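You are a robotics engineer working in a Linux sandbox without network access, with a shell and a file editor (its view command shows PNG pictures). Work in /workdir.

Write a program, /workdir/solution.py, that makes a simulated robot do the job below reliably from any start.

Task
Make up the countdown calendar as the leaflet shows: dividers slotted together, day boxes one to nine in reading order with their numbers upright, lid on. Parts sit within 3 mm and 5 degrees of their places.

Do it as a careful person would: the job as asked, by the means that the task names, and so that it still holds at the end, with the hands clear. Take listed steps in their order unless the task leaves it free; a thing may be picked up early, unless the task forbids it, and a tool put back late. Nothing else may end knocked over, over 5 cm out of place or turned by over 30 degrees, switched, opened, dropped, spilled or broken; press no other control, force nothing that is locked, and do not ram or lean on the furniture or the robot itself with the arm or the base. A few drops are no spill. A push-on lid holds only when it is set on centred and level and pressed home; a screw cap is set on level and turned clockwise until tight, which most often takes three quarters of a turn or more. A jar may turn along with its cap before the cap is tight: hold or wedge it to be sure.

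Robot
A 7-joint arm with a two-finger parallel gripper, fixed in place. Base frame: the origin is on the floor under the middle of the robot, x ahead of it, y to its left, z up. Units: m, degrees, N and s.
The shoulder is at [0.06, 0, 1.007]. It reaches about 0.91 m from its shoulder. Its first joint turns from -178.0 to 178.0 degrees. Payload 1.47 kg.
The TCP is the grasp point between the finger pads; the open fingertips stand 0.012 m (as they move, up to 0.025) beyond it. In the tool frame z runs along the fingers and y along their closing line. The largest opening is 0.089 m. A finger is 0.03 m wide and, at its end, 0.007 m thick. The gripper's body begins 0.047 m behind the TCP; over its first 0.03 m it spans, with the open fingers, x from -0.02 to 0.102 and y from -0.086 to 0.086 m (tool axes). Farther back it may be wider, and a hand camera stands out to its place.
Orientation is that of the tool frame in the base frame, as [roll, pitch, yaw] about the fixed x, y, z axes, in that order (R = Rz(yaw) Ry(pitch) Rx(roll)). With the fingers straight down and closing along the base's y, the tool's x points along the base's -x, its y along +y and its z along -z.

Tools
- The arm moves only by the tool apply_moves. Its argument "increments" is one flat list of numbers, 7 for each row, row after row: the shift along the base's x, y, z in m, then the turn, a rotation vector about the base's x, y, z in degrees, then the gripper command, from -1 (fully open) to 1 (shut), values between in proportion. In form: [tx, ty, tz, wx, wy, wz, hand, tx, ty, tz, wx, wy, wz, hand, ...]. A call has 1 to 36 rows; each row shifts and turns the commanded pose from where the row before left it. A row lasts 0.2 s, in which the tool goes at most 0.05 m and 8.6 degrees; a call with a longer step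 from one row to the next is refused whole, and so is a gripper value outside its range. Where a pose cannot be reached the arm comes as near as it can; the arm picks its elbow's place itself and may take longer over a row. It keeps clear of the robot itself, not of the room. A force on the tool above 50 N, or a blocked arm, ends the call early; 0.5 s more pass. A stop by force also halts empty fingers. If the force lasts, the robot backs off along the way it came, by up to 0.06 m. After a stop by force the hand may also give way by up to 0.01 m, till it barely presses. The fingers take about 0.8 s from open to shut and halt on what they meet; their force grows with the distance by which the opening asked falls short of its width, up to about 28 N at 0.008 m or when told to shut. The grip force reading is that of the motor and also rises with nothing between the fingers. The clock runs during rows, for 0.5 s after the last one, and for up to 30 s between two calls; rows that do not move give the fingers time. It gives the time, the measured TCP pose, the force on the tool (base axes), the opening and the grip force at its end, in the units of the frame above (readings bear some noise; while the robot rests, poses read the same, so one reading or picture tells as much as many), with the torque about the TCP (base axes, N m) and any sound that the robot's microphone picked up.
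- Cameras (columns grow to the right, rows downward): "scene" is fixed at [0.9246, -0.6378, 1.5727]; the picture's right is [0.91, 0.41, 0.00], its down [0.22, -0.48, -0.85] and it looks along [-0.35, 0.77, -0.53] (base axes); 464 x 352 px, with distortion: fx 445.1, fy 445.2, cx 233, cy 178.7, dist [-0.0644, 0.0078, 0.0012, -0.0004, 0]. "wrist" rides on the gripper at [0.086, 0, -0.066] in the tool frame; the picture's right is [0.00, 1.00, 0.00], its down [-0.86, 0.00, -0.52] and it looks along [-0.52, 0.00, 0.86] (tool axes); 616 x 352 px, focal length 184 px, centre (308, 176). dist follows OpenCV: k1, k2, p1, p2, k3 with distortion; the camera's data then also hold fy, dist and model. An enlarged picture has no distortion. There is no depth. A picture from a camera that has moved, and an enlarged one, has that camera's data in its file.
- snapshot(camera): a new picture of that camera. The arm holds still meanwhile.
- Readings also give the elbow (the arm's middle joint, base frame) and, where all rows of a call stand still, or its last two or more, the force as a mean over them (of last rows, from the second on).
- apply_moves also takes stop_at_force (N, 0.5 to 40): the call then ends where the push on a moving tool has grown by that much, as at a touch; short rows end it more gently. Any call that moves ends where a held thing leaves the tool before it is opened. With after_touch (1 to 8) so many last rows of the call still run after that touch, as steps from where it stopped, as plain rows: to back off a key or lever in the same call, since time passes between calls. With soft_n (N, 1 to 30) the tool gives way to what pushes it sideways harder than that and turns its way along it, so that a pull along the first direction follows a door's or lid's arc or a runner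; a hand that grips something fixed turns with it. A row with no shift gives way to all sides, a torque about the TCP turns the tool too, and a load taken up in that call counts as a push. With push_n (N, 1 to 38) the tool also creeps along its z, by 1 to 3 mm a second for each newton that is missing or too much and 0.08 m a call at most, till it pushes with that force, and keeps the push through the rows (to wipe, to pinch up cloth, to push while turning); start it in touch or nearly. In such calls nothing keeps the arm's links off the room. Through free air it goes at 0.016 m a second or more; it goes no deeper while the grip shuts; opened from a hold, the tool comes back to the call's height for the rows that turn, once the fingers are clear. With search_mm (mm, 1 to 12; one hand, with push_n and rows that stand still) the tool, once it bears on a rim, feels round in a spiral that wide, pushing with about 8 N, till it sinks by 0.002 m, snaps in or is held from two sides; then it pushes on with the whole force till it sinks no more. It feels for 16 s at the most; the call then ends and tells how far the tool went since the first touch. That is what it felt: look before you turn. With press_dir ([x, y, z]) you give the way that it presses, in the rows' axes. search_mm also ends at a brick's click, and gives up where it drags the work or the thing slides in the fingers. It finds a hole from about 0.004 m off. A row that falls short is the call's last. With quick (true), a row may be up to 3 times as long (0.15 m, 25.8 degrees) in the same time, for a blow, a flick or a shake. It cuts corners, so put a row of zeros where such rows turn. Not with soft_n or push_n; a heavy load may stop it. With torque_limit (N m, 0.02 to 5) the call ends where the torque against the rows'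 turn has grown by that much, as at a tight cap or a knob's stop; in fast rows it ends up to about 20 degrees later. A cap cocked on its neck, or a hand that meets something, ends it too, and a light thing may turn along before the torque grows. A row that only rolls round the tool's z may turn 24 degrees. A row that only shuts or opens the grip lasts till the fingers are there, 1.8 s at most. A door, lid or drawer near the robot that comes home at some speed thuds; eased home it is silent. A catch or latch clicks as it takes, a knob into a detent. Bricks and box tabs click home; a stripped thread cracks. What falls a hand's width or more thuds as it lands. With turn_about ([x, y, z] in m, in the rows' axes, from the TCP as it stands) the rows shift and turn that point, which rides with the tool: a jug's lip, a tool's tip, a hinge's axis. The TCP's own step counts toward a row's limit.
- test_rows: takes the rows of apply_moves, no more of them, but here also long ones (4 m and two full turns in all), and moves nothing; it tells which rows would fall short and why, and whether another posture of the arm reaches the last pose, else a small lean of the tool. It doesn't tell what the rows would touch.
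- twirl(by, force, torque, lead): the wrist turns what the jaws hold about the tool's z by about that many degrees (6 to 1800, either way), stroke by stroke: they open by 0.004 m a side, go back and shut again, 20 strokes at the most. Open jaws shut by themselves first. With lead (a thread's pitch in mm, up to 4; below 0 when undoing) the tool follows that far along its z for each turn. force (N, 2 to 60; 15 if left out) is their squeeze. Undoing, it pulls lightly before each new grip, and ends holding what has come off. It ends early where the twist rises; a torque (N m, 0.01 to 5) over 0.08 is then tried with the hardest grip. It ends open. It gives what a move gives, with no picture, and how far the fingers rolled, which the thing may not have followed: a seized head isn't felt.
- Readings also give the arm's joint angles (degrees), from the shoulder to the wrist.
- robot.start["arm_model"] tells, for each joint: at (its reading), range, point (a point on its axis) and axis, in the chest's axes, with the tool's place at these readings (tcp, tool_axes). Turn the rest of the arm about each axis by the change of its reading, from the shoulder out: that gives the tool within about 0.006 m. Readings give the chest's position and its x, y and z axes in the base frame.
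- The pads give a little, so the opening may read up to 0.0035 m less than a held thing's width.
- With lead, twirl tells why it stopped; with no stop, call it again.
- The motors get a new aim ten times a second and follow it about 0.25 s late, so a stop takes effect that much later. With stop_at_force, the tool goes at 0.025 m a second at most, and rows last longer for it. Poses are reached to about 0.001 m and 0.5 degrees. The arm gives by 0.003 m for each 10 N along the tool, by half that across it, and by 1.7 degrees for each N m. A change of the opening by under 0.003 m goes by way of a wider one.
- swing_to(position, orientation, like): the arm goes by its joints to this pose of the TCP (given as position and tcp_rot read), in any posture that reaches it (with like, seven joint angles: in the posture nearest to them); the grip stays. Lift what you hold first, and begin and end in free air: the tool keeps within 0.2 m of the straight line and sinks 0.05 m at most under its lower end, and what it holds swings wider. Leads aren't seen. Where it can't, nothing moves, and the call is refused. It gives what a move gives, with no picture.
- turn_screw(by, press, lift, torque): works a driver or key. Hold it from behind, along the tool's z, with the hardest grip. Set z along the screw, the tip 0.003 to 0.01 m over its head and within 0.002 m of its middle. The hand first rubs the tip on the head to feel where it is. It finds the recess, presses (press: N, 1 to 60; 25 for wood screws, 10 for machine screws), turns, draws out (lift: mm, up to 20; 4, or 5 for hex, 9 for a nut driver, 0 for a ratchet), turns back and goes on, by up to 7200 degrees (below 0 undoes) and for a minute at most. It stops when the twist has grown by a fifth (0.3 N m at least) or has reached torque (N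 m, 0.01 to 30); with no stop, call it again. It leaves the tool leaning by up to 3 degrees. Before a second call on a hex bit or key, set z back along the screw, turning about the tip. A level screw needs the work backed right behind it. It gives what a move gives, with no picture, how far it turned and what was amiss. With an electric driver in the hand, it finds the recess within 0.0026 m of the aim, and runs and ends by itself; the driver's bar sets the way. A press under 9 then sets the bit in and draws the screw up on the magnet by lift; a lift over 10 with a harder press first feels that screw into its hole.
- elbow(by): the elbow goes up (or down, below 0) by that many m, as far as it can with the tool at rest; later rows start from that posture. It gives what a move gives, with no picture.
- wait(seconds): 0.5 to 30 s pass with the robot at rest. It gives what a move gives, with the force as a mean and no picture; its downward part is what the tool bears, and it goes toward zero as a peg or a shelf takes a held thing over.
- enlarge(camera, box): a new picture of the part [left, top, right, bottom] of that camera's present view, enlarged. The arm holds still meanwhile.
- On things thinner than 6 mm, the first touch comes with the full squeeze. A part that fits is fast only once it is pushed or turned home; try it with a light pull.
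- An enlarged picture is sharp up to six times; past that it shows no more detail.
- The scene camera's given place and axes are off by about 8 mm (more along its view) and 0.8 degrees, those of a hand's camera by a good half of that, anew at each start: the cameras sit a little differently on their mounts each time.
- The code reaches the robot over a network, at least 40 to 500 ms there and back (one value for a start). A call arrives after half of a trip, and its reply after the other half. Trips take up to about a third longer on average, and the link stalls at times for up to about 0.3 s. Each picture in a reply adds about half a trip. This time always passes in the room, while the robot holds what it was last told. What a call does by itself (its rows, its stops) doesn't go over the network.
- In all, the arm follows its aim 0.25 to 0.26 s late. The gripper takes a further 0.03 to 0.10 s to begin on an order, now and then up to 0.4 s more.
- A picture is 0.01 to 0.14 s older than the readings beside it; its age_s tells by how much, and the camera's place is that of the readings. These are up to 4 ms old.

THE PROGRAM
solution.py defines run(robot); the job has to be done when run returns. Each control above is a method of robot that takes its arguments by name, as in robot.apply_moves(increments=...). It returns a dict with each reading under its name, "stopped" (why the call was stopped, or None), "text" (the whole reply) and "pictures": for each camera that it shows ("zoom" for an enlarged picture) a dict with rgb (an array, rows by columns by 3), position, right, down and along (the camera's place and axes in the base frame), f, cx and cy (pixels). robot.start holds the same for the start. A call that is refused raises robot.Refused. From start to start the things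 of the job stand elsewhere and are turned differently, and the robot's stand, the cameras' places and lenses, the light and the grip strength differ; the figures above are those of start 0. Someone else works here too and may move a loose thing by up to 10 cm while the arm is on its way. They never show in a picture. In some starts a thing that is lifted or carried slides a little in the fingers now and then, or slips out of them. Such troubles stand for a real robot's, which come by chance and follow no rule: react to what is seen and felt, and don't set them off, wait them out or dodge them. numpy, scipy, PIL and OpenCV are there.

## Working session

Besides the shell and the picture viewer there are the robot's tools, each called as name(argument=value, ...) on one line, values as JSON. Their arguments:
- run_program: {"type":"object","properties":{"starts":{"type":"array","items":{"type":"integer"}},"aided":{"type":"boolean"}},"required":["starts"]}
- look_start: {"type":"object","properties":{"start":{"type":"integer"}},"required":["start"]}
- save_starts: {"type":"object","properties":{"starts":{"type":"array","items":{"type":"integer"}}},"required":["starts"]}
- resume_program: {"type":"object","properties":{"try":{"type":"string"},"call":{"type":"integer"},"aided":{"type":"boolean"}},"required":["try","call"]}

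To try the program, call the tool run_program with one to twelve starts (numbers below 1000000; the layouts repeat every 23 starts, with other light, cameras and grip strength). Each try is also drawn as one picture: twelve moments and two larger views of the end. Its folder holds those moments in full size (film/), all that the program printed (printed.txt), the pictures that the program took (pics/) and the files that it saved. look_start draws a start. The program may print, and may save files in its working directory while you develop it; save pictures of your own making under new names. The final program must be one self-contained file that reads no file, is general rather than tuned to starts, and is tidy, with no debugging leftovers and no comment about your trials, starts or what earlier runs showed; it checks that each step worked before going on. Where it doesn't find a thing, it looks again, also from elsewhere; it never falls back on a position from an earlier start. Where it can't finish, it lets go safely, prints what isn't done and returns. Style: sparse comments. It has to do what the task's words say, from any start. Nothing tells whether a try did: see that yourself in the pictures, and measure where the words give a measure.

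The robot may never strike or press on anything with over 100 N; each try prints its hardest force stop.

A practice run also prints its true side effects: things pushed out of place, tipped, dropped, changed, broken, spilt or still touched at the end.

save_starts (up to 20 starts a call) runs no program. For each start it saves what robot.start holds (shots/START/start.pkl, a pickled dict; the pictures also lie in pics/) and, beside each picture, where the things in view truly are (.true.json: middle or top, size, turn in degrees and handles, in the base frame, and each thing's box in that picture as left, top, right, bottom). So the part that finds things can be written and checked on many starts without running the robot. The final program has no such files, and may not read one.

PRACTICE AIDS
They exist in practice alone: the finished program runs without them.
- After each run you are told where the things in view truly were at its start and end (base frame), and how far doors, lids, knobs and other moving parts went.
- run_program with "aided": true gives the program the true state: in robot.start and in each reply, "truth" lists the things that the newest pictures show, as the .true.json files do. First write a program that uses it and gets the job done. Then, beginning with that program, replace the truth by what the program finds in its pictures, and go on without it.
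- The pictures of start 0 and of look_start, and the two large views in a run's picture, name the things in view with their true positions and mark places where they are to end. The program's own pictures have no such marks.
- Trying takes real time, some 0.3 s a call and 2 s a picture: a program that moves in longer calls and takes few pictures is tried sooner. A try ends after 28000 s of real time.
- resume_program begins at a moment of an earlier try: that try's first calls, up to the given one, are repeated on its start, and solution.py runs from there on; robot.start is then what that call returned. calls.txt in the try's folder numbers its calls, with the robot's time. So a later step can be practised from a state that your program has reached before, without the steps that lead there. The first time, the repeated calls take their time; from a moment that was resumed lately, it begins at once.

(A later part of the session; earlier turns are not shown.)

```bash
cd /workdir && ls && wc -l src/*.py dev/*.py && cat src/00_core.py src/10_arm.py
```

```text
dev
pics
runs
shots
solution.py
src
start0
  125 src/00_core.py
  185 src/10_arm.py
  174 src/20_edges.py
  127 src/30_case.py
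  148 src/40_box.py
  120 src/50_card.py
   62 src/55_lid.py
  208 src/60_parts.py
  366 src/70_job.py
   42 dev/ba.py
   19 dev/collect1.py
   44 dev/collect2.py
  101 dev/exp1.py
   12 dev/fine.py
   24 dev/geo.py
   97 dev/harness.py
   29 dev/lib.py
   14 dev/mont.py
   27 dev/t_box.py
   33 dev/t_case.py
   18 dev/t_rack.py
 1975 total
"""Countdown calendar: slot the dividers into the case, fill it with the day boxes, put the lid on."""
import cv2
import numpy as np
from scipy.spatial.transform import Rotation

UP = np.array([0.0, 0.0, 1.0])
DOWN = np.diag([-1.0, 1.0, -1.0])


class Trouble(Exception):
    pass


def unit(v):
    v = np.asarray(v, float)
    return v / np.maximum(np.linalg.norm(v, axis=-1, keepdims=True), 1e-12)


def turn(rotvec):
    return Rotation.from_rotvec(rotvec, degrees=True).as_matrix()


def rotvec(R):
    return Rotation.from_matrix(R).as_rotvec(degrees=True)


def rz(angle):
    return turn([0, 0, angle])


def wrap(angle, period=360.0):
    return (angle + period / 2) % period - period / 2


def heading(v):
    return np.degrees(np.arctan2(v[1], v[0]))


def flat(v):
    return np.array([v[0], v[1], 0.0])


def lean_of(axis):
    """The rotation vector that takes the vertical to this axis."""
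    side = np.cross(UP, axis)
    return unit(side) * np.degrees(np.arctan2(np.linalg.norm(side), axis[2]))


class Pose:
    def __init__(self, p=(0, 0, 0), R=np.eye(3)):
        self.p, self.R = np.array(p, float), np.array(R, float)

    def __call__(self, points):
        return np.asarray(points, float) @ self.R.T + self.p

    def __matmul__(self, other):
        return Pose(self(other.p), self.R @ other.R)

    def inv(self):
        return Pose(-self.R.T @ self.p, self.R.T)

    def moved(self, shift=(0, 0, 0), spin=(0, 0, 0)):
        return Pose(self.p + shift, turn(spin) @ self.R)

    def raised(self, height):
        return Pose(self.p + height * UP, self.R)

    @property
    def tilt(self):
        return np.degrees(np.arccos(np.clip(self.R[2, 2], -1, 1)))

    @property
    def yaw(self):
        return heading((turn(-lean_of(self.R[:, 2])) @ self.R)[:, 0])


def hand_pose(p, yaw, lean=(0, 0, 0)):
    """Fingers down, the camera looking along yaw, then the whole hand leant over."""
    return Pose(p, turn(lean) @ rz(yaw) @ DOWN)


def hand_angles(pose):
    lean = lean_of(-pose.R[:, 2])
    return heading((turn(-lean) @ pose.R @ DOWN)[:, 0]), lean


class View:
    """A picture and the pose of the camera that took it."""

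    def __init__(self, picture, tool=None):
        self.rgb = np.asarray(picture["rgb"]).astype(np.float32)
        self.size = np.array(self.rgb.shape[1::-1])
        self.f = np.array([picture["f"], picture.get("fy", picture["f"])])
        self.centre = np.array([picture["cx"], picture["cy"]]) - 0.5
        self.dist = picture.get("dist")
        axes = np.column_stack([picture[k] for k in ("right", "down", "along")])
        self.told = Pose(picture["position"], Rotation.from_matrix(axes).as_matrix())
        self.cam, self.tool = self.told, tool

    def project(self, points):
        q = (np.asarray(points, float) - self.cam.p) @ self.cam.R
        xy = q[..., :2] / np.maximum(q[..., 2:], 1e-4)
        if self.dist is not None:
            r2 = np.minimum((xy ** 2).sum(-1, keepdims=True), 1.5)
            xy = xy * (1 + self.dist[0] * r2 + self.dist[1] * r2 ** 2)
        return xy * self.f + self.centre

    def inside(self, uv, margin=2):
        return ((uv >= margin) & (uv <= self.size - 1 - margin)).all(-1)

    def sample(self, uv, image=None):
        image = self.rgb if image is None else image
        maps = np.clip(uv, -9, 9999).astype(np.float32).reshape(-1, 2)
        n = len(maps)
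        maps = np.vstack([maps, np.zeros((-n % 512 + 512, 2), np.float32)]).reshape(-1, 512, 2)
        out = cv2.remap(image, maps, None, cv2.INTER_LINEAR, borderMode=cv2.BORDER_REPLICATE)
        return out.reshape(-1, *image.shape[2:])[:n].reshape(*uv.shape[:-1], *image.shape[2:])

    def pixel_size(self, point):
        return float((point - self.cam.p) @ self.cam.R[:, 2] / self.f[0])

    def on_plane(self, uv, z):
        uv = np.asarray(uv, float)
        rays = np.concatenate([(uv - self.centre) / self.f, np.ones((*uv.shape[:-1], 1))], -1) @ self.cam.R.T
        return self.cam.p + rays * ((z - self.cam.p[2]) / rays[..., 2:])


FULL_OPENING = 0.089
SHUT = 1.0


def grip_for(opening):
    return float(np.clip(1 - 2 * opening / FULL_OPENING, -1, 1))


def fingertip(opening):
    """How far the fingertips stand beyond the TCP."""
    return 0.0255 - 0.0135 * (opening / FULL_OPENING) ** 2.2


def hand_blocks(opening):
    """One half of the gripper as blocks in the tool frame: fingertip, finger, linkage and body."""
    half, tip = opening / 2, fingertip(opening)
    return np.array([((-0.015, half, tip - 0.034), (0.015, half + 0.007, tip)),
                     ((-0.015, half, tip - 0.060), (0.015, half + 0.014, tip - 0.018)),
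                     ((-0.017, 0.0, -0.08), (0.017, half + 0.028, tip - 0.041)),
                     ((-0.023, 0.0, -0.15), (0.023, 0.088, -0.041))])


def hand_points(opening):
    """Points all over the gripper and its camera, in the tool frame."""
    housings = [((0.0, 0.0, -0.10), (0.104, 0.05, -0.047)), ((-0.055, 0.0, -0.25), (0.055, 0.055, -0.085))]
    points = []
    for (low, high), n in zip([*hand_blocks(opening), *housings], (5, 4, 4, 4, 4, 3)):
        points.append(np.stack(np.meshgrid(*np.linspace(low, high, n).T), -1).reshape(-1, 3))
    points = np.vstack(points)
    return np.vstack([points, points * [1, -1, 1]])


def hidden_by_hand(view, points):
    """Which of these points the fingers or the gripper's body may hide."""
    eye = view.tool.inv()(view.cam.p)
    rays = view.tool.inv()(points) - eye
    rays = np.where(np.abs(rays) < 1e-9, 1e-9, rays)
    hidden = np.zeros(len(rays), bool)
    for block in hand_blocks(view.opening) + np.outer([-1, 1], [0.002, 0.0013, 0.001]):
        for side in (1, -1):
            t = (block * [1, side, 1] - eye)[:, None] / rays
            enter, leave = t.min(0).max(1), t.max(0).min(1)
            hidden |= (enter < leave) & (enter < 1) & (leave > 0)
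    return hidden


class Arm:
    """Keeps the commanded pose and turns pose goals into rows."""
    UPPER_ARM, FOREARM, FOREARM_SKEW, WRIST_BACK, WRIST_SIDE = 0.2977, 0.3511, 0.2225, 0.247, 0.076
    STRETCH, ROLL_LIMIT = 0.641, 158.0

    def __init__(self, robot):
        self.robot = robot
        model = robot.start["arm_model"]
        self.shoulder = np.array(robot.start["chest position"]) + model["point"][1]
        self.take(robot.start)
        self.aim = self.pose
        self.grip = grip_for(self.opening)
        told = View(robot.start["pictures"]["wrist"]).told
        self.told_mount = self.pose.inv() @ told
        self.mount = self.told_mount
        self.wide = robot.start["pictures"]["wrist"]

    def take(self, reading):
        self.reading = reading
        self.pose = Pose(reading["position"], Rotation.from_euler("xyz", reading["tcp_rot"], degrees=True).as_matrix())
        self.opening = reading["opening"]
        self.stopped = reading["stopped"]
        return reading

    def posture(self, pose):
        """With the elbow up: the distance from shoulder to wrist, the wrist's bend and the last joint's angle."""
        z = pose.R[:, 2]
        flange = pose.p - self.WRIST_BACK * z - self.shoulder
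        forearm = unit(flat(flange)) - 0.5 * UP
        for _ in range(4):
            side = unit(forearm - (forearm @ z) * z)
            wrist = flange - self.WRIST_SIDE * side
            stretch = np.linalg.norm(wrist)
            cosine = (self.FOREARM ** 2 + stretch ** 2 - self.UPPER_ARM ** 2) / (2 * self.FOREARM * stretch)
            pitch = np.arcsin(wrist[2] / stretch) - np.arccos(min(cosine, 1)) - self.FOREARM_SKEW
            forearm = unit(flat(wrist)) * np.cos(pitch) + UP * np.sin(pitch)
        return stretch, np.degrees(np.arccos(forearm @ z)), -heading(pose.R.T @ side)

    def roll(self, pose):
        return self.posture(pose)[2]

    def reaches(self, pose):
        stretch, bend, roll = self.posture(pose)
        return 0.27 <= stretch <= self.STRETCH and bend >= 22 and abs(roll) <= self.ROLL_LIMIT

    def outward(self, point):
        return unit(flat(point - self.shoulder))

    def viewpoint(self, points, eyes, lowest):
        """A pose within reach that shows all the points from one of the eyes, each given with its cost."""
        middle = points.mean(0)
        out, now = self.outward(middle), self.roll(self.aim)
        options = []
        for roll in range(-150, 151, 30):
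            for lean in (-15, 0, 12, 24, 36, 48):
                R = hand_pose(middle, heading(out) - 180 - roll, -lean * np.cross(UP, out)).R
                for cost, eye in eyes:
                    askew = np.degrees(np.arccos(unit(middle - eye) @ R @ unit([-0.25, 0, 1])))
                    cost = cost + 0.4 * askew + 0.3 * abs(lean) + 0.04 * abs(roll - now)
                    options.append((cost, Pose(eye - R @ self.mount.p, R)))
        frame = View(self.wide)
        frame.opening = self.opening
        for _, pose in sorted(options, key=lambda option: option[0]):
            frame.tool, frame.cam = pose, pose @ self.mount
            if pose.p[2] >= lowest and self.reaches(pose) and frame.inside(frame.project(points), 4).all():
                if not hidden_by_hand(frame, points).any():
                    return pose
        return None

    def between(self, a, b, speed, spin):
        """Poses from a to b, turning the way that the last joint allows."""
        (yaw_a, lean_a), (yaw_b, lean_b) = hand_angles(a), hand_angles(b)
        swing = wrap(heading(b.p - self.shoulder) - heading(a.p - self.shoulder))
        rough = swing - (self.roll(b) - self.roll(a))
        change = rough + wrap(yaw_b - yaw_a - rough)
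        n = int(np.ceil(max(np.linalg.norm(b.p - a.p) / speed,
                            (abs(change) + np.linalg.norm(lean_b - lean_a)) / spin, 1e-3)))
        return [hand_pose(a.p + t * (b.p - a.p), yaw_a + t * change, lean_a + t * (lean_b - lean_a))
                for t in np.arange(1, n + 1) / n]

    def move(self, *goals, speed=0.045, spin=8.0, grip=None, rest=0, **options):
        """Goes through the goals; returns False if the move was stopped on its way."""
        if grip is not None:
            self.grip = grip
        poses = [self.aim]
        for goal in goals:
            poses += self.between(poses[-1], goal, speed, spin)
        poses += [poses[-1]] * rest
        rows = [[*(b.p - a.p), *rotvec(b.R @ a.R.T), self.grip] for a, b in zip(poses, poses[1:])]
        for i in range(0, len(rows), 36):
            self.take(self.robot.apply_moves(increments=[float(x) for row in rows[i:i + 36] for x in row], **options))
            self.aim = poses[min(i + 36, len(rows))]
            if self.stopped:
                self.aim = self.pose
                return False
        return True

    def settle(self, goal, tolerance=0.0007, **options):
        """Goes to the goal, then takes out what the readings show to be left."""
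        arrived = self.move(goal, rest=1, **options)
        for _ in range(2):
            error, askew = self.pose.p - goal.p, rotvec(self.pose.R @ goal.R.T)
            if not arrived or (np.abs(error).max() < tolerance and np.abs(askew).max() < 0.35):
                break
            self.aim = goal.moved(0.75 * error, 0.75 * askew)
            arrived = self.move(goal, rest=1, **options)
        return arrived

    def load(self):
        """The steady force on the tool and the torque about the TCP."""
        readings = [self.take(self.robot.wait(seconds=0.5)) for _ in range(3)]
        return (np.mean([r[key] for r in readings], 0) for key in ("mean force", "ft_torque"))

    def set_grip(self, grip):
        self.move(grip=grip, rest=1)

    def view(self, picture):
        view = View(picture)
        view.tool = Pose(self.pose.p, view.told.R @ self.told_mount.R.T)
        view.cam = view.tool @ self.mount
        view.opening = self.opening
        return view

    def look(self, points=None, margin=6):
        """A picture of the hand camera, enlarged round the points if there are any."""
        if points is not None:
            frame = View(self.wide)
            frame.cam = self.pose @ self.mount
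            uv = frame.project(points)
            low, high = np.clip(uv.min(0) - margin, 0, frame.size), np.clip(uv.max(0) + margin, 0, frame.size)
            scale = max(((high - low) / frame.size).max(), 1 / 6)
            if scale < 0.85:
                half = frame.size * scale / 2
                middle = np.clip((low + high) / 2, half, frame.size - half)
                box = [int(round(x)) for x in (*(middle - half), *(middle + half))]
                return self.view(self.robot.enlarge(camera="wrist", box=box)["pictures"]["zoom"])
        return self.view(self.robot.snapshot(camera="wrist")["pictures"]["wrist"])
```

```bash
cd /workdir && cat src/20_edges.py src/30_case.py
```

```text
def line(a, b, step):
    """Points along a segment, each with its direction."""
    a, b = np.array(a, float), np.array(b, float)
    n = max(int(np.linalg.norm(b - a) / step), 1)
    return np.hstack([a + (np.arange(n)[:, None] + 0.5) / n * (b - a), np.tile(unit(b - a), (n, 1))])


def square(half, z, step, gap=0.0):
    """Edge points of a square, anticlockwise from above."""
    side = line([-half + gap, -half, z], [half - gap, -half, z], step)
    return np.vstack([np.hstack([side[:, :3] @ rz(a).T, side[:, 3:] @ rz(a).T]) for a in (0, 90, 180, 270)])


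def placed(pose, edges):
    return np.hstack([pose(edges[:, :3]), edges[:, 3:] @ pose.R.T])


def across(view, edges):
    """Pixels of edge points, and unit normals that point to the left of each edge as the camera sees it."""
    uv = view.project(edges[:, :3])
    along = unit(view.project(edges[:, :3] + 1e-4 * edges[:, 3:]) - uv)
    return uv, np.stack([along[:, 1], -along[:, 0]], -1)


def profiles(view, uv, normal, reach, image=None, spread=1.5):
    """The picture along each normal in half-pixel steps, averaged a little along the edge."""
    steps = np.arange(-np.ceil(reach * 2), np.ceil(reach * 2) + 1) / 2
    along = np.stack([-normal[:, 1], normal[:, 0]], -1)
    grid = uv[:, None] + steps[None, :, None] * normal[:, None]
    return steps, sum(view.sample(grid + s * spread * along[:, None], image) for s in (-1, -0.5, 0, 0.5, 1)) / 5


def slope(profile):
    """Change per pixel along the profiles, smoothed."""
    kernel = np.array([-1, -3, -4, 0, 4, 3, 1], np.float32) / 13
    padded = np.concatenate([profile[:, :1]] * 3 + [profile] + [profile[:, -1:]] * 3, 1)
    return sum(k * padded[:, i:i + profile.shape[1]] for i, k in enumerate(kernel) if k)


def peaks(steps, strength, reach, fits=1.0):
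    """Offset and worth of the best local maximum in each row; nearer ones and those that fit are preferred."""
    middle = strength[:, 1:-1]
    worth = (strength * fits)[:, 1:-1]
    top = (middle >= strength[:, :-2]) & (middle >= strength[:, 2:]) & (np.abs(steps[1:-1]) <= reach)
    i = np.argmax(np.where(top, worth * np.exp(-0.7 * (steps[1:-1] / reach) ** 2), -1e9), 1)
    rows = np.arange(len(strength))
    a, b, c = (strength[rows, i + k] for k in (0, 1, 2))
    offset = steps[i + 1] + np.clip(0.25 * (a - c) / np.minimum(a - 2 * b + c, -1e-6), -0.5, 0.5)
    return offset, np.where(top.any(1), worth[rows, i], 0)


def solve(residuals, n, scale, prior=None, rounds=6):
    """Robust Gauss-Newton from zero. residuals(x) gives errors and weights; prior gives each unknown's spread."""
    x = np.zeros(n)
    stiffness = np.zeros(n) + 1e-9 if prior is None else 1 / np.asarray(prior, float) ** 2
    r0, weight = residuals(x)
    J = np.column_stack([(residuals(x + 0.01 * e)[0] - r0) / 0.01 for e in np.eye(n)])
    for k in range(rounds):
        r = r0 + J @ x
        w = weight / (1 + (r / (scale * max(3 - k, 1))) ** 2) ** 2
        x = -np.linalg.solve((J.T * w) @ J + np.diag(stiffness), (J.T * w) @ r0)
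    return x, r0 + J @ x


class Plan:
    """A grid on a level plane, for looking at pictures from straight above."""

    def __init__(self, frame, half_x, half_y, step):
        self.frame, self.step = frame, step
        self.middle = np.array([round(half_x / step), round(half_y / step)])
        x, y = np.meshgrid(*(np.arange(-m, m + 1) * step for m in self.middle))
        self.points = frame(np.stack([x, y, 0 * x], -1))

    def of(self, view):
        """The picture laid on the grid, and where it is valid."""
        uv = view.project(self.points)
        blur = 0.45 * self.step / max(view.pixel_size(self.frame.p), 1e-5)
        image = cv2.GaussianBlur(view.rgb, (0, 0), min(blur, 6)) if blur > 0.6 else view.rgb
        valid = view.inside(uv, 1)
        if view.tool is not None:
            coarse = self.points[::3, ::3]
            hidden = hidden_by_hand(view, coarse.reshape(-1, 3)).reshape(coarse.shape[:2])
            hidden = cv2.dilate(hidden.astype(np.uint8), np.ones((3, 3), np.uint8))
            valid &= hidden.repeat(3, 0).repeat(3, 1)[:valid.shape[0], :valid.shape[1]] == 0
        return view.sample(uv, image), valid

    def point(self, column, row):
        return self.frame([*((np.array([column, row]) - self.middle) * self.step), 0])

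    def turned(self, image, angle):
        """The image on this grid turned about its middle, and a function from its pixels to points."""
        R = rz(angle)[:2, :2]
        M = np.column_stack([R, self.middle - R @ self.middle])
        out = cv2.warpAffine(image, M, image.shape[1::-1], flags=cv2.INTER_LINEAR | cv2.WARP_INVERSE_MAP)
        return out, lambda column, row: self.point(*(M @ [column, row, 1]))


def shifted(image, dx, dy):
    return cv2.warpAffine(image, np.array([[1, 0, -dx], [0, 1, -dy]], float), image.shape[1::-1])


def best_pixel(score):
    _, value, _, where = cv2.minMaxLoc(score.astype(np.float32))
    return value, where


def tint(rgb):
    """Colour without brightness: red against green, and blue against both."""
    log = np.log(np.asarray(rgb, np.float32) + 8)
    return np.stack([log[..., 0] - log[..., 1], log[..., 2] - (log[..., 0] + log[..., 1]) / 2], -1)


class Paint:
    """Tells how much a colour is like that of one part."""

    def __init__(self, tint, tolerance):
        self.tint, self.tolerance = np.asarray(tint), tolerance

    def __call__(self, rgb):
        rgb = np.asarray(rgb, np.float32)
        level = rgb.max(-1, keepdims=True)
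        shade = np.exp([self.tint[0] / 2, -self.tint[0] / 2, self.tint[1]])
        shade = shade / shade.max()
        # Very bright light clips the strongest channel, and dim light dulls the colour.
        glare = np.clip(rgb[..., np.argsort(shade)[1], None] / np.sort(shade)[1], 255, 400)
        expected = np.where(level > 248, np.minimum(shade * glare, 255), shade * (level + 8) - 8)
        expected = np.maximum(expected, 8 * shade)
        distance = np.linalg.norm(tint(rgb) - tint(expected), axis=-1)
        return (1 / (1 + (distance / self.tolerance) ** 4) * np.clip(level[..., 0] / 12 - 0.7, 0, 1)).astype(np.float32)


def ring(step, inner, outer):
    n = int(outer / step) + 1
    radius = np.hypot(*np.mgrid[-n:n + 1, -n:n + 1]) * step
    kernel = ((radius >= inner) & (radius <= outer)).astype(np.float32)
    return kernel / kernel.sum()


def corners(half_x, half_y, low, high):
    return np.array([[x, y, z] for x in (-half_x, half_x) for y in (-half_y, half_y) for z in (low, high)])


class Marks:
    """Edge points of a model, matched with where a picture shows them."""

    def __init__(self, view, points, uv, normal, weight):
        self.view, self.points, self.uv, self.normal, self.weight = view, points, uv, normal, weight

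    def errors(self, pose):
        """In millimetres."""
        pixels = ((self.view.project(pose(self.points)) - self.uv) * self.normal).sum(1)
        return pixels * self.view.pixel_size(pose.p) * 1000


def fit_pose(match, pose, reaches, prior, axes=np.eye(3)):
    """Refines a pose on edges. match(pose, reach) gives Marks; prior is in mm and degrees about the axes."""
    for reach in reaches:
        marks = match(pose, reach)
        weight = np.concatenate([m.weight for m in marks])
        if len(weight) < 8:
            return pose, 0.0

        def changed(x):
            return pose.moved(axes @ x[:3] / 1000, axes @ x[3:])

        def residuals(x):
            trial = changed(x)
            return np.concatenate([m.errors(trial) for m in marks]), weight

        x, errors = solve(residuals, 6, 400 * reach, prior)
        pose = changed(x)
    return pose, float(np.mean(np.minimum(weight, 1) / (1 + (errors / (500 * reaches[-1])) ** 2)))


# The case's frame lies in the middle of its rim, with the label toward -y.
RIM_OUT, RIM_IN, LINER_IN = 0.083, 0.078, 0.074
CASE_HEIGHT, CASE_DEPTH, LINER_DROP, PITCH = 0.062, 0.054, 0.006, 0.050
BOARD_HALF, BOARD_THICK = (0.39, 0.16), 0.008


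def find_board(views, z, shoulder):
    """The board's pose, y pointing away from the robot, and the share of it that shows green."""
    plan = Plan(Pose([shoulder[0], shoulder[1], z]), 1.1, 1.1, 0.008)
    green, seen = 0.0, 0.0
    for view in views:
        image, valid = plan.of(view)
        t = tint(image)
        green = green + valid * ((t[..., 0] < -0.10) & (np.abs(t[..., 1]) < 0.35))
        seen = seen + valid
    votes = np.where(green > 0, 1.0, -0.25 * (seen > 0)).astype(np.float32)
    size = tuple(int(2 * half / plan.step) | 1 for half in BOARD_HALF)
    found = []
    for angle in range(0, 180, 2):
        image, point = plan.turned(votes, angle)
        value, where = best_pixel(cv2.blur(image, size, borderType=cv2.BORDER_CONSTANT))
        found.append((value, angle, point(*where)))
    value, angle, middle = max(found, key=lambda f: f[0])
    if rz(angle)[:, 1] @ (middle - shoulder) < 0:
        angle += 180
    return Pose(middle, rz(angle)), value


def spot_case(view, near, spread, angles, heights):
    """Looks for the rim's bright square. Returns a score and a pose."""
    best = (-1.0, near)
    step = 0.002
    band, side, length = 0.0055 / step, (RIM_OUT + RIM_IN) / 2 / step, int(0.14 / step) | 1
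    for dz in heights:
        centre = view.cam.p + (near.p - view.cam.p) * (1 - dz / (view.cam.p[2] - near.p[2]))
        plan = Plan(Pose(centre, near.R), spread + 0.125, spread + 0.125, step)
        image, valid = plan.of(view)
        layers = np.dstack([np.log(image[..., 2] + 10), valid]).astype(np.float32)
        for angle in angles:
            both, point = plan.turned(layers, angle)
            light, ok = both[..., 0], both[..., 1] > 0.99
            sides = []
            for dx, dy in ((1, 0), (0, 1)):
                a, b = (light - shifted(light, s * band * dx, s * band * dy) for s in (1, -1))
                ridge = np.where(ok, np.clip(np.minimum(a, b), -0.1, 0.3), 0.03).astype(np.float32)
                ridge = cv2.blur(ridge, (1, length) if dx else (length, 1))
                sides += [shifted(ridge, s * side * dx, s * side * dy) for s in (1, -1)]
            sides = np.sort(sides, 0)
            value, where = best_pixel((sides[0] + 2 * sides[1] + sides[2]) / 4)
            if value > best[0]:
                best = (value, Pose(point(*where), near.R @ rz(angle)))
    return best


def rim_marks(view, case, reach, hidden=None):
    points, places, normals, weights = [], [], [], []
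    pixels = max(reach / view.pixel_size(case.p), 1.2)
    for half, sign in ((RIM_OUT, 1), (RIM_IN, -1)):
        model = square(half, 0, 0.003, 0.006)
        edges = placed(case, model)
        uv, normal = across(view, edges)
        steps, profile = profiles(view, uv, normal, pixels + 2)
        offset, height = peaks(steps, sign * slope(profile[..., 2]), pixels)
        ok = view.inside(uv, 3) & ~hidden_by_hand(view, edges[:, :3])
        if hidden is not None:
            ok &= ~hidden(edges[:, :3])
        points.append(model[ok, :3])
        places.append((uv + offset[:, None] * normal)[ok])
        normals.append(normal[ok])
        weights.append(np.clip(height[ok] / 8, 0, 1))
    return Marks(view, *map(np.concatenate, (points, places, normals, weights)))


def fit_case(view, case, prior=(3, 3, 0.5, 0.02, 0.02, 2), hidden=None):
    return fit_pose(lambda pose, reach: [rim_marks(view, pose, reach, hidden)], case,
                    (0.003, 0.002, 0.0012, 0.001), prior)


def calibrate(views, mount, case):
    """The camera's true mount and the case's pose, from pictures of the rim taken with the hand turned many ways."""
    marks = []
    for view in views:
        _, pose = spot_case(view, case, 0.035, (-3, -1, 1, 3), np.arange(-0.02, 0.021, 0.005))
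        pose, support = fit_case(view, pose, (5, 5, 5, 1, 1, 2))
        if support > 0.45:
            marks.append(rim_marks(view, pose, 0.001))
    if len(marks) < 4:
        raise Trouble("the case's rim was not seen often enough to calibrate the camera")
    weight = np.concatenate([m.weight for m in marks])

    def changed(x):
        return mount @ Pose(x[:3] / 1000, turn(x[3:6])), case.moved(x[6:9] / 1000, [0, 0, x[9]])

    def residuals(x):
        trial_mount, trial_case = changed(x)
        for m in marks:
            m.view.cam = m.view.tool @ trial_mount
        return np.concatenate([m.errors(trial_case) for m in marks]), weight

    for scale in (10, 3, 1, 0.4, 0.4):
        x, errors = solve(residuals, 10, scale, [10] * 3 + [2] * 3 + [20] * 3 + [5])
        mount, case = changed(x)
    for view in views:
        view.cam = view.tool @ mount
    return mount, case, float(np.median(np.abs(errors)))


def rim_white(views, case):
    """The colour of white in this light."""
    points = case(square((RIM_OUT + RIM_IN) / 2, 0, 0.004)[:, :3])
    colours = []
    for view in views:
        uv = view.project(points)
        colours.append(view.sample(uv[view.inside(uv) & ~hidden_by_hand(view, points)]))
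    colours = np.vstack(colours)
    level = colours.max(1)
    return np.median(tint(colours[level <= max(240, np.percentile(level, 15))]), 0)


def label_share(view, case, white):
    """The share of the case's front wall that shows red."""
    x, z = np.meshgrid(np.linspace(-0.062, 0.062, 32), np.linspace(-0.044, -0.016, 8))
    points = case(np.column_stack([x.ravel(), np.full(x.size, -RIM_OUT), z.ravel()]))
    colour = tint(view.sample(view.project(points))) - white
    return float(np.mean((colour[:, 0] > 0.4) & (colour[:, 0] > -0.9 * colour[:, 1])))
```

```bash
cd /workdir && cat src/40_box.py src/50_card.py src/55_lid.py
```

```text
# A box's frame lies in the middle of its top, with the number toward -y, upright as seen from there.
BOX_HALF, BOX_HEIGHT, BOX_ROUND, KNOB_RADIUS, KNOB_HEIGHT = 0.0228, 0.032, 0.0015, 0.0064, 0.012
KNOB_AT = np.array([0, 0.002, 0])
BOX_TINTS = {1: (1.06, -0.63), 2: (0.0, 0.04), 3: (-0.66, 0.05), 4: (0.17, -1.17), 5: (-0.56, 0.72),
             6: (0.32, -0.04), 7: (-1.09, 0.59), 8: (0.53, -1.18), 9: (0.36, 0.48)}
BOX_TOLERANCE = {1: 0.28, 2: 0.12, 3: 0.20, 4: 0.22, 5: 0.25, 6: 0.14, 7: 0.28, 8: 0.24, 9: 0.25}
DARK_INK = (2, 4, 6)


class BoxPaint(Paint):
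    def __init__(self, number, white):
        super().__init__(white + BOX_TINTS[number], BOX_TOLERANCE[number])
        self.number = number


def spot_box(views, paint, plan, count=3):
    """The likeliest places of a box on this grid, best first, each with its score."""
    total, weight = 0.0, 1e-6
    for view in views:
        image, valid = plan.of(view)
        like = paint(image) * valid
        cover = cv2.filter2D(valid.astype(np.float32), -1, ring(plan.step, 0, 0.022))
        body = cv2.filter2D(like, -1, ring(plan.step, 0.008, 0.021)) / np.maximum(cover, 0.6)
        around = cv2.filter2D(like, -1, ring(plan.step, 0.040, 0.052))
        w = np.clip(cover * 2 - 1, 0, 1) * unit(view.cam.p - plan.points)[..., 2] ** 6
        total, weight = total + w * (body - 1.5 * around), weight + w
    score = (total / (weight + 0.01)).astype(np.float32)
    found = []
    for _ in range(count):
        value, where = best_pixel(score)
        found.append((value, plan.point(*where)))
        cv2.circle(score, where, int(0.04 / plan.step), -1, -1)
    return found


def box_outline(eye):
    """Edges of a box seen from this point: its outline, the creases within, and the knob's outline.

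    The paint lies to the left of each edge."""
    vertex = corners(BOX_HALF - BOX_ROUND, BOX_HALF - BOX_ROUND, BOX_ROUND - BOX_HEIGHT, -BOX_ROUND)
    faces = [(1, 5, 7, 3), (0, 2, 6, 4), (0, 4, 5, 1), (4, 6, 7, 5), (6, 2, 3, 7), (2, 0, 1, 3)]
    sides = {}
    for face in faces:
        a, b, c = vertex[list(face[:3])]
        normal = unit(np.cross(b - a, c - b))
        sides.update({(face[i - 1], face[i]): (normal @ unit(eye - a), normal) for i in range(4)})
    outline, creases = [], [np.zeros((0, 6))]
    for (a, b), (facing, normal) in sides.items():
        along = unit(vertex[b] - vertex[a])
        ends = vertex[[a, b]] + 0.0015 * np.outer([1, -1], along)
        if facing > 0 >= sides[b, a][0]:
            outline.append(line(*ends + BOX_ROUND * unit(np.cross(along, eye - ends[0])), 0.0017))
        elif a < b and min(facing, sides[b, a][0]) > 0.12:
            creases.append(line(*ends + BOX_ROUND * unit(normal + sides[b, a][1]), 0.0025))
    angle = np.radians(np.arange(0, 360, 12))
    out = np.column_stack([np.cos(angle), np.sin(angle), 0 * angle])
    height = np.where(out @ (eye - KNOB_AT) > KNOB_RADIUS, 0, KNOB_HEIGHT)
    knob = np.hstack([KNOB_AT + KNOB_RADIUS * out + height[:, None] * UP, np.cross(out, UP)])
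    return np.vstack(outline), np.vstack(creases), knob if unit(eye)[2] > 0.5 else knob[:0]


def behind_knob(eye, points):
    axis = KNOB_AT + np.linspace(0, KNOB_HEIGHT, 6)[:, None] * UP - eye
    rays = unit(points - eye)
    miss = np.linalg.norm(np.cross(rays[:, None], axis[None]), axis=-1).min(1)
    return (miss < KNOB_RADIUS + 0.0015) & (eye[2] > -0.01)


def box_marks(view, box, reach, paint, hidden=None, knob=True):
    eye = box.inv()(view.cam.p)
    parts = box_outline(eye)
    model = np.vstack(parts)
    kind = np.repeat([0, 1, 2], [len(part) for part in parts])
    edges = placed(box, model)
    uv, normal = across(view, edges)
    ok = view.inside(uv, 3) & ~hidden_by_hand(view, edges[:, :3])
    ok &= np.where(kind == 2, knob, ~behind_knob(eye, model[:, :3]))
    if hidden is not None:
        ok &= ~hidden(edges[:, :3])
    model, kind, uv, normal = model[ok], kind[ok], uv[ok], normal[ok]
    if not ok.any():
        return Marks(view, model[:, :3], uv, normal, np.zeros(0))
    size = view.pixel_size(box.p)
    pixels = max(reach / size, 1.2)
    steps, profile = profiles(view, uv, normal, pixels + 4, spread=max(1.5, 0.0005 / size))
    contrast = np.linalg.norm(slope(profile), axis=-1) / np.sqrt(profile.mean(-1) + 20)
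    like = np.pad(paint(profile), ((0, 0), (6, 6)), mode="edge")
    left, right = like[:, 12:], like[:, :-12]
    fits = np.where(kind[:, None] == 1, np.minimum(left, right) * 0.8, left * (1.15 - right))
    fits = cv2.blur(fits, (7, 1))
    offset, height = peaks(steps, contrast, pixels, fits)
    weight = np.clip(height / 0.25, 0, 1) * np.choose(kind, [1, 0.7, 2])
    return Marks(view, model[:, :3], uv + offset[:, None] * normal, normal, weight)


def fit_box(views, box, paint, prior=(4, 4, 3, 6, 6, 6), reaches=(0.004, 0.0025, 0.0015, 0.001, 0.0007),
            axes=np.eye(3), **options):
    return fit_pose(lambda pose, reach: [box_marks(view, pose, reach, paint, **options) for view in views],
                    box, reaches, prior, axes)


def number_by_colour(view, box, white):
    colours = view.sample(view.project(box(square(0.016, 0, 0.002)[:, :3])))
    return max(BOX_TINTS, key=lambda number: np.median(BoxPaint(number, white)(colours)))


def ink_by_side(view, box, paint):
    """How much ink lies where the number would be, for each quarter turn of the box."""
    plan = Plan(box, 0.024, 0.024, 0.0004)
    image, valid = plan.of(view)
    light = -np.log(image.max(-1) + 10) if paint.number in DARK_INK else np.log(image.min(-1) + 10)
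    ink = np.clip(cv2.morphologyEx(light, cv2.MORPH_TOPHAT, np.ones((13, 13), np.uint8)) / 0.35 - 0.7, 0, 1)
    shares = []
    for quarter in range(4):
        frame = (box @ Pose(R=rz(90 * quarter))).inv()
        points = frame(plan.points.reshape(-1, 3))
        patch = (np.abs(points[:, 0]) < 0.0042) & (np.abs(points[:, 1] + 0.0155) < 0.0055) & valid.ravel()
        patch[patch] = ~behind_knob(frame(view.cam.p), points[patch])
        shares.append(float(ink.ravel()[patch].sum() / max(patch.sum(), 250)))
    return np.array(shares)


def find_box(view, paint, near, spread, **options):
    """An upright or leaning box close to a point on its top. Returns its pose and the support that it has."""
    plan = Plan(Pose(near), spread + 0.04, spread + 0.04, 0.001)
    image, valid = plan.of(view)
    like = (paint(image) - 0.4) * valid
    found = []
    for angle in range(0, 90, 5):
        turned, point = plan.turned(like.astype(np.float32), angle)
        inner = cv2.blur(turned, (45, 45)) * 45 ** 2
        outer = cv2.blur(turned, (57, 57)) * 57 ** 2 - inner
        score = inner - 0.7 * outer - 2 * cv2.blur(turned, (13, 13)) * 13 ** 2
        value, where = best_pixel(score[30:-30, 30:-30])
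        found.append((value, angle, point(where[0] + 30, where[1] + 30)))
    _, angle, middle = max(found, key=lambda f: f[0])
    rough = (5, 5, 2, 0.1, 0.1, 6), (0.005, 0.003, 0.002)
    box, _ = fit_box([view], Pose(middle, rz(angle)), paint, *rough, knob=False, **options)
    box = box @ Pose(R=rz(90 * np.argmax(ink_by_side(view, box, paint))))
    fits = []
    for lean in [np.zeros(3)] + [13 * rz(a)[:, 0] for a in range(0, 360, 60)]:
        start, _ = fit_box([view], box.moved(spin=lean), paint, *rough, **options)
        fits.append(fit_box([view], start, paint, reaches=(0.002, 0.0015, 0.001, 0.0007), **options))
    box, support = max(fits, key=lambda fit: fit[1] - 0.001 * fit[0].tilt)
    ink = ink_by_side(view, box, paint)
    return box, support * (ink[0] > max(0.12, 1.5 * ink[1:].max()))


# A divider's frame lies in the middle of its top edge, with x along it. The rack's lies level with the top edges.
CARD_HALF, CARD_THICK, CARD_HEIGHT = 0.077, 0.002, 0.034
CARD_TINTS = {"brown": (0.23, -0.40), "grey": (0.0, 0.03)}
RACK_HALF, RACK_TOP, RACK_RAILS = (0.066, 0.076), 0.040, 0.020
RACK_SLOTS = (-0.06, -0.02, 0.02, 0.06)


def card_paint(kind, white):
    return Paint(white + CARD_TINTS[kind], 0.16)


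def ridge_of(image, width):
    """How much each pixel stands out from those this many rows above and below it."""
    image = image.astype(np.float32)
    above, below = (np.linalg.norm(image - shifted(image, 0, s * width), axis=-1) for s in (1, -1))
    return np.minimum(above, below) / np.sqrt(image.mean(-1) + 20)


def spot_rack(view, board, white, avoid):
    """The rack is a patch of bare wood on the green board, crossed by thin bright lines."""
    plan = Plan(board.raised(RACK_RAILS), 0.46, 0.24, 0.002)
    image, valid = plan.of(view)
    bare = np.clip((tint(image) - white)[..., 0] / 0.12 + 1.3, 0, 1)
    valid &= np.abs(avoid.inv()(plan.points)[..., :2]).max(-1) > RIM_OUT + 0.005
    layers = np.dstack([(bare - 0.5) * valid, np.log(image[..., 2] + 10)]).astype(np.float32)
    found = []
    for angle in range(0, 180, 3):
        both, point = plan.turned(layers, angle)
        wood, light = both[..., 0], both[..., 1]
        inner = cv2.blur(wood, (61, 69))
        sides = [shifted(cv2.blur(wood, (9, 69)), s * 40, 0) for s in (1, -1)]
        ends = [shifted(cv2.blur(wood, (61, 5)), 0, s * 42) for s in (1, -1)]
        lines = cv2.blur(np.clip(2 * light - shifted(light, 0, 3) - shifted(light, 0, -3), -0.3, 1), (65, 1))
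        lines = cv2.dilate(lines, np.ones((69, 1), np.uint8))
        value, where = best_pixel(inner - (sum(sides) + np.minimum(*ends)) / 3 + 0.5 * lines)
        found.append((value, angle, point(*where)))
    value, angle, middle = max(found, key=lambda f: f[0])
    return value, Pose(middle, board.R @ rz(wrap(angle, 180))).raised(RACK_TOP - RACK_RAILS)


def fit_rack(view, rack, white):
    """The rack's pose from the dividers in it, and the kind of divider in each slot."""
    plan = Plan(rack, 0.11, 0.10, 0.0005)
    image, valid = plan.of(view)
    like = {kind: card_paint(kind, white)(image) * valid for kind in CARD_TINTS}
    ridge = np.clip(ridge_of(image, 5) / 3, 0, 1)
    layers = np.dstack([ridge * like["grey"], ridge * like["brown"]]).astype(np.float32)
    rows = [int(y / plan.step) for y in RACK_SLOTS]
    found = []
    for angle in np.arange(-6, 6.1, 0.5):
        both, point = plan.turned(layers, angle)
        line_worth = cv2.blur(both, (309, 1)).max(-1)
        value, where = best_pixel(sum(shifted(line_worth, 0, row) for row in rows)[150:-150, 180:-180])
        found.append((value, angle, point(where[0] + 180, where[1] + 150)))
    value, angle, middle = max(found, key=lambda f: f[0])
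    rack = Pose(middle, rack.R @ rz(angle))
    kinds = []
    for y in RACK_SLOTS:
        x = np.r_[-0.074:-0.067:8j, 0.067:0.074:8j, -0.02:0.02:8j]
        colours = view.sample(view.project(rack(np.column_stack([x, y + 0 * x, 0 * x]))))
        shares = {kind: np.mean(card_paint(kind, white)(colours)) for kind in CARD_TINTS}
        kind = max(shares, key=shares.get)
        kinds.append(kind if shares[kind] > 0.4 else None)
    return rack, kinds, value


def edge_strip(view, card, x, y):
    """The picture on the plane of a divider's top edge: one row for each y, one column for each x."""
    grid = np.stack([*np.meshgrid(x, y), np.zeros((len(y), len(x)))], -1)
    uv = view.project(card(grid))
    return view.sample(uv), view.inside(uv, 1)


def card_line(view, card, reach, paint):
    """Marks on the middle line of a divider's top edge."""
    step = 0.00025
    x, y = np.arange(-0.073, 0.073, 0.0005), np.arange(-reach - 0.003, reach + 0.003, step)
    strip, valid = edge_strip(view, card, x, y)
    worth = cv2.blur((np.clip(ridge_of(strip, 9) / 2, 0, 1) * paint(strip) * valid).astype(np.float32), (17, 9))
    worth = worth[12:-12, 4::8]
    model = np.column_stack([x[4::8], np.zeros((worth.shape[1], 2))])
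    _, normal = across(view, placed(card, np.hstack([model, np.tile([1, 0, 0], (len(model), 1))])))
    found = card(model + y[12 + worth.argmax(0), None] * [0, 1, 0])
    ok = view.inside(view.project(found)) & ~hidden_by_hand(view, found)
    return Marks(view, model[ok], view.project(found)[ok], normal[ok], np.clip(worth.max(0) / 0.5, 0, 1)[ok])


def card_end(view, card, side, reach, paint):
    """A mark on one end of a divider's top edge."""
    step = 0.0001
    x = side * np.arange(CARD_HALF - reach - 0.003, CARD_HALF + reach + 0.003, step)
    strip, valid = edge_strip(view, card, x, np.array([-0.0027, -0.0022, -0.0004, 0, 0.0004, 0.0022, 0.0027]))
    middle, beside = strip[2:5].mean(0), strip[[0, 1, 5, 6]].mean(0)
    width = int(np.clip(1.5 * view.pixel_size(card([side * CARD_HALF, 0, 0])) / step, 5, 14))

    def change(values, n):
        kernel = np.r_[np.ones(n), 0, -np.ones(n)] / n
        return np.linalg.norm([np.convolve(channel, kernel, "same") for channel in values.T], axis=0)

    inside = np.convolve(paint(middle), np.r_[np.zeros(24), np.ones(21)] / 21, "same")
    strength = np.minimum(change(middle, width), change(middle - beside, width)) / np.sqrt(middle.mean() + 20)
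    worth = (strength * inside * valid.all(0))[30:-30] * np.exp(-0.7 * ((side * x[30:-30] - CARD_HALF) / reach) ** 2)
    model = np.array([[side * CARD_HALF, 0, 0]])
    uv = view.project(card([[x[30 + worth.argmax()], 0, 0]]))
    normal = unit(view.project(card(model * 1.001)) - view.project(card(model)))
    return Marks(view, model, uv, normal, 8 * np.clip([worth.max() / 0.8], 0, 1) ** 2)


def fit_card(view, card, paint):
    """A divider that stands in the rack or the case, seen from within its own plane."""
    level = 0.01, 0.01, 0.01
    card, _ = fit_pose(lambda pose, reach: [card_line(view, pose, reach, paint)], card,
                       (0.006, 0.003, 0.0015), (0.01, 5, *level, 3), card.R)

    def match(pose, reach):
        return [card_line(view, pose, 0.0015, paint)] + [card_end(view, pose, side, reach, paint) for side in (1, -1)]

    return fit_pose(match, card, (0.008, 0.003, 0.0015), (5, 1, *level, 1), card.R)


# The lid's frame lies in the middle of the plate's top.
LID_HALF, LID_THICK, LID_KNOB_RADIUS, LID_KNOB_HEIGHT = 0.077, 0.005, 0.0113, 0.020


def richness(rgb, white):
    """How far a colour is from grey; the clear lid lessens that."""
    return np.log(np.linalg.norm(tint(rgb) - white, axis=-1) + 0.08)


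def spot_lid(view, near, half_x, half_y, white):
    """Looks for a dulled square with a bright knob in its middle. Returns a score and a pose."""
    step = 0.002
    plan = Plan(near, half_x + 0.115, half_y + 0.115, step)
    image, valid = plan.of(view)
    rich = cv2.medianBlur(richness(image, white).astype(np.float32), 3)
    top, top_valid = Plan(near.raised(LID_KNOB_HEIGHT), half_x + 0.115, half_y + 0.115, step).of(view)
    light = np.log(top[..., 0] + 10) * Paint(white + (0.13, -0.33), 0.3)(top) ** 0.1
    knob = cv2.filter2D(light, -1, ring(step, 0, 0.009)) - cv2.filter2D(light, -1, ring(step, 0.013, 0.018))
    knob = cv2.dilate(np.clip(knob, -0.2, 0.3) * top_valid, np.ones((3, 3), np.uint8))
    layers = np.dstack([rich, valid, knob]).astype(np.float32)
    side, length = LID_HALF / step, int(0.144 / step) | 1
    best = (-1.0, near)
    for angle in range(0, 90, 3):
        turned, point = plan.turned(layers, angle)
        rich, ok = turned[..., 0], cv2.erode(turned[..., 1], np.ones((5, 5), np.uint8)) > 0.99
        sides = []
        for dx, dy in ((1, 0), (0, 1)):
            change = shifted(rich, 2 * dx, 2 * dy) - shifted(rich, -2 * dx, -2 * dy)
            for s in (1, -1):
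                edge = np.where(ok, np.clip(s * change, -0.15, 0.25), 0.02).astype(np.float32)
                sides.append(shifted(cv2.blur(edge, (1, length) if dx else (length, 1)), s * side * dx, s * side * dy))
        sides = np.sort(sides, 0)
        value, where = best_pixel((sides[0] + 2 * sides[1] + sides[2] + sides[3]) / 5 + 0.5 * turned[..., 2])
        if value > best[0]:
            best = (value, Pose(point(*where), near.R @ rz(angle)))
    return best


def lid_marks(view, lid, reach, white):
    model = square(LID_HALF, -0.0005, 0.002, 0.004)
    edges = placed(lid, model)
    uv, normal = across(view, edges)
    ok = view.inside(uv, 4) & ~hidden_by_hand(view, edges[:, :3])
    model, uv, normal = model[ok], uv[ok], normal[ok]
    if not ok.any():
        return Marks(view, model[:, :3], uv, normal, np.zeros(0))
    if not hasattr(view, "plain"):
        view.plain = cv2.medianBlur(view.rgb, 5)
    pixels = max(reach / view.pixel_size(lid.p), 1.5)
    steps, profile = profiles(view, uv, normal, pixels + 5, view.plain, spread=3)
    rich = richness(profile, white)
    wide = np.pad(rich, ((0, 0), (7, 7)), mode="edge")
    lasting = np.clip((wide[:, :-14] - wide[:, 14:]) / 0.12, 0, 1)
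    contrast = np.linalg.norm(slope(profile), axis=-1) / np.sqrt(profile.mean(-1) + 20)
    offset, height = peaks(steps, contrast, pixels, lasting)
    return Marks(view, model[:, :3], uv + offset[:, None] * normal, normal, np.clip(height / 0.15, 0, 1))


def fit_lid(views, lid, white, prior=(4, 4, 3, 3, 3, 2), reaches=(0.005, 0.003, 0.002, 0.0012, 0.001), **options):
    return fit_pose(lambda pose, reach: [lid_marks(v, pose, reach, white) for v in views], lid, reaches, prior, **options)
```

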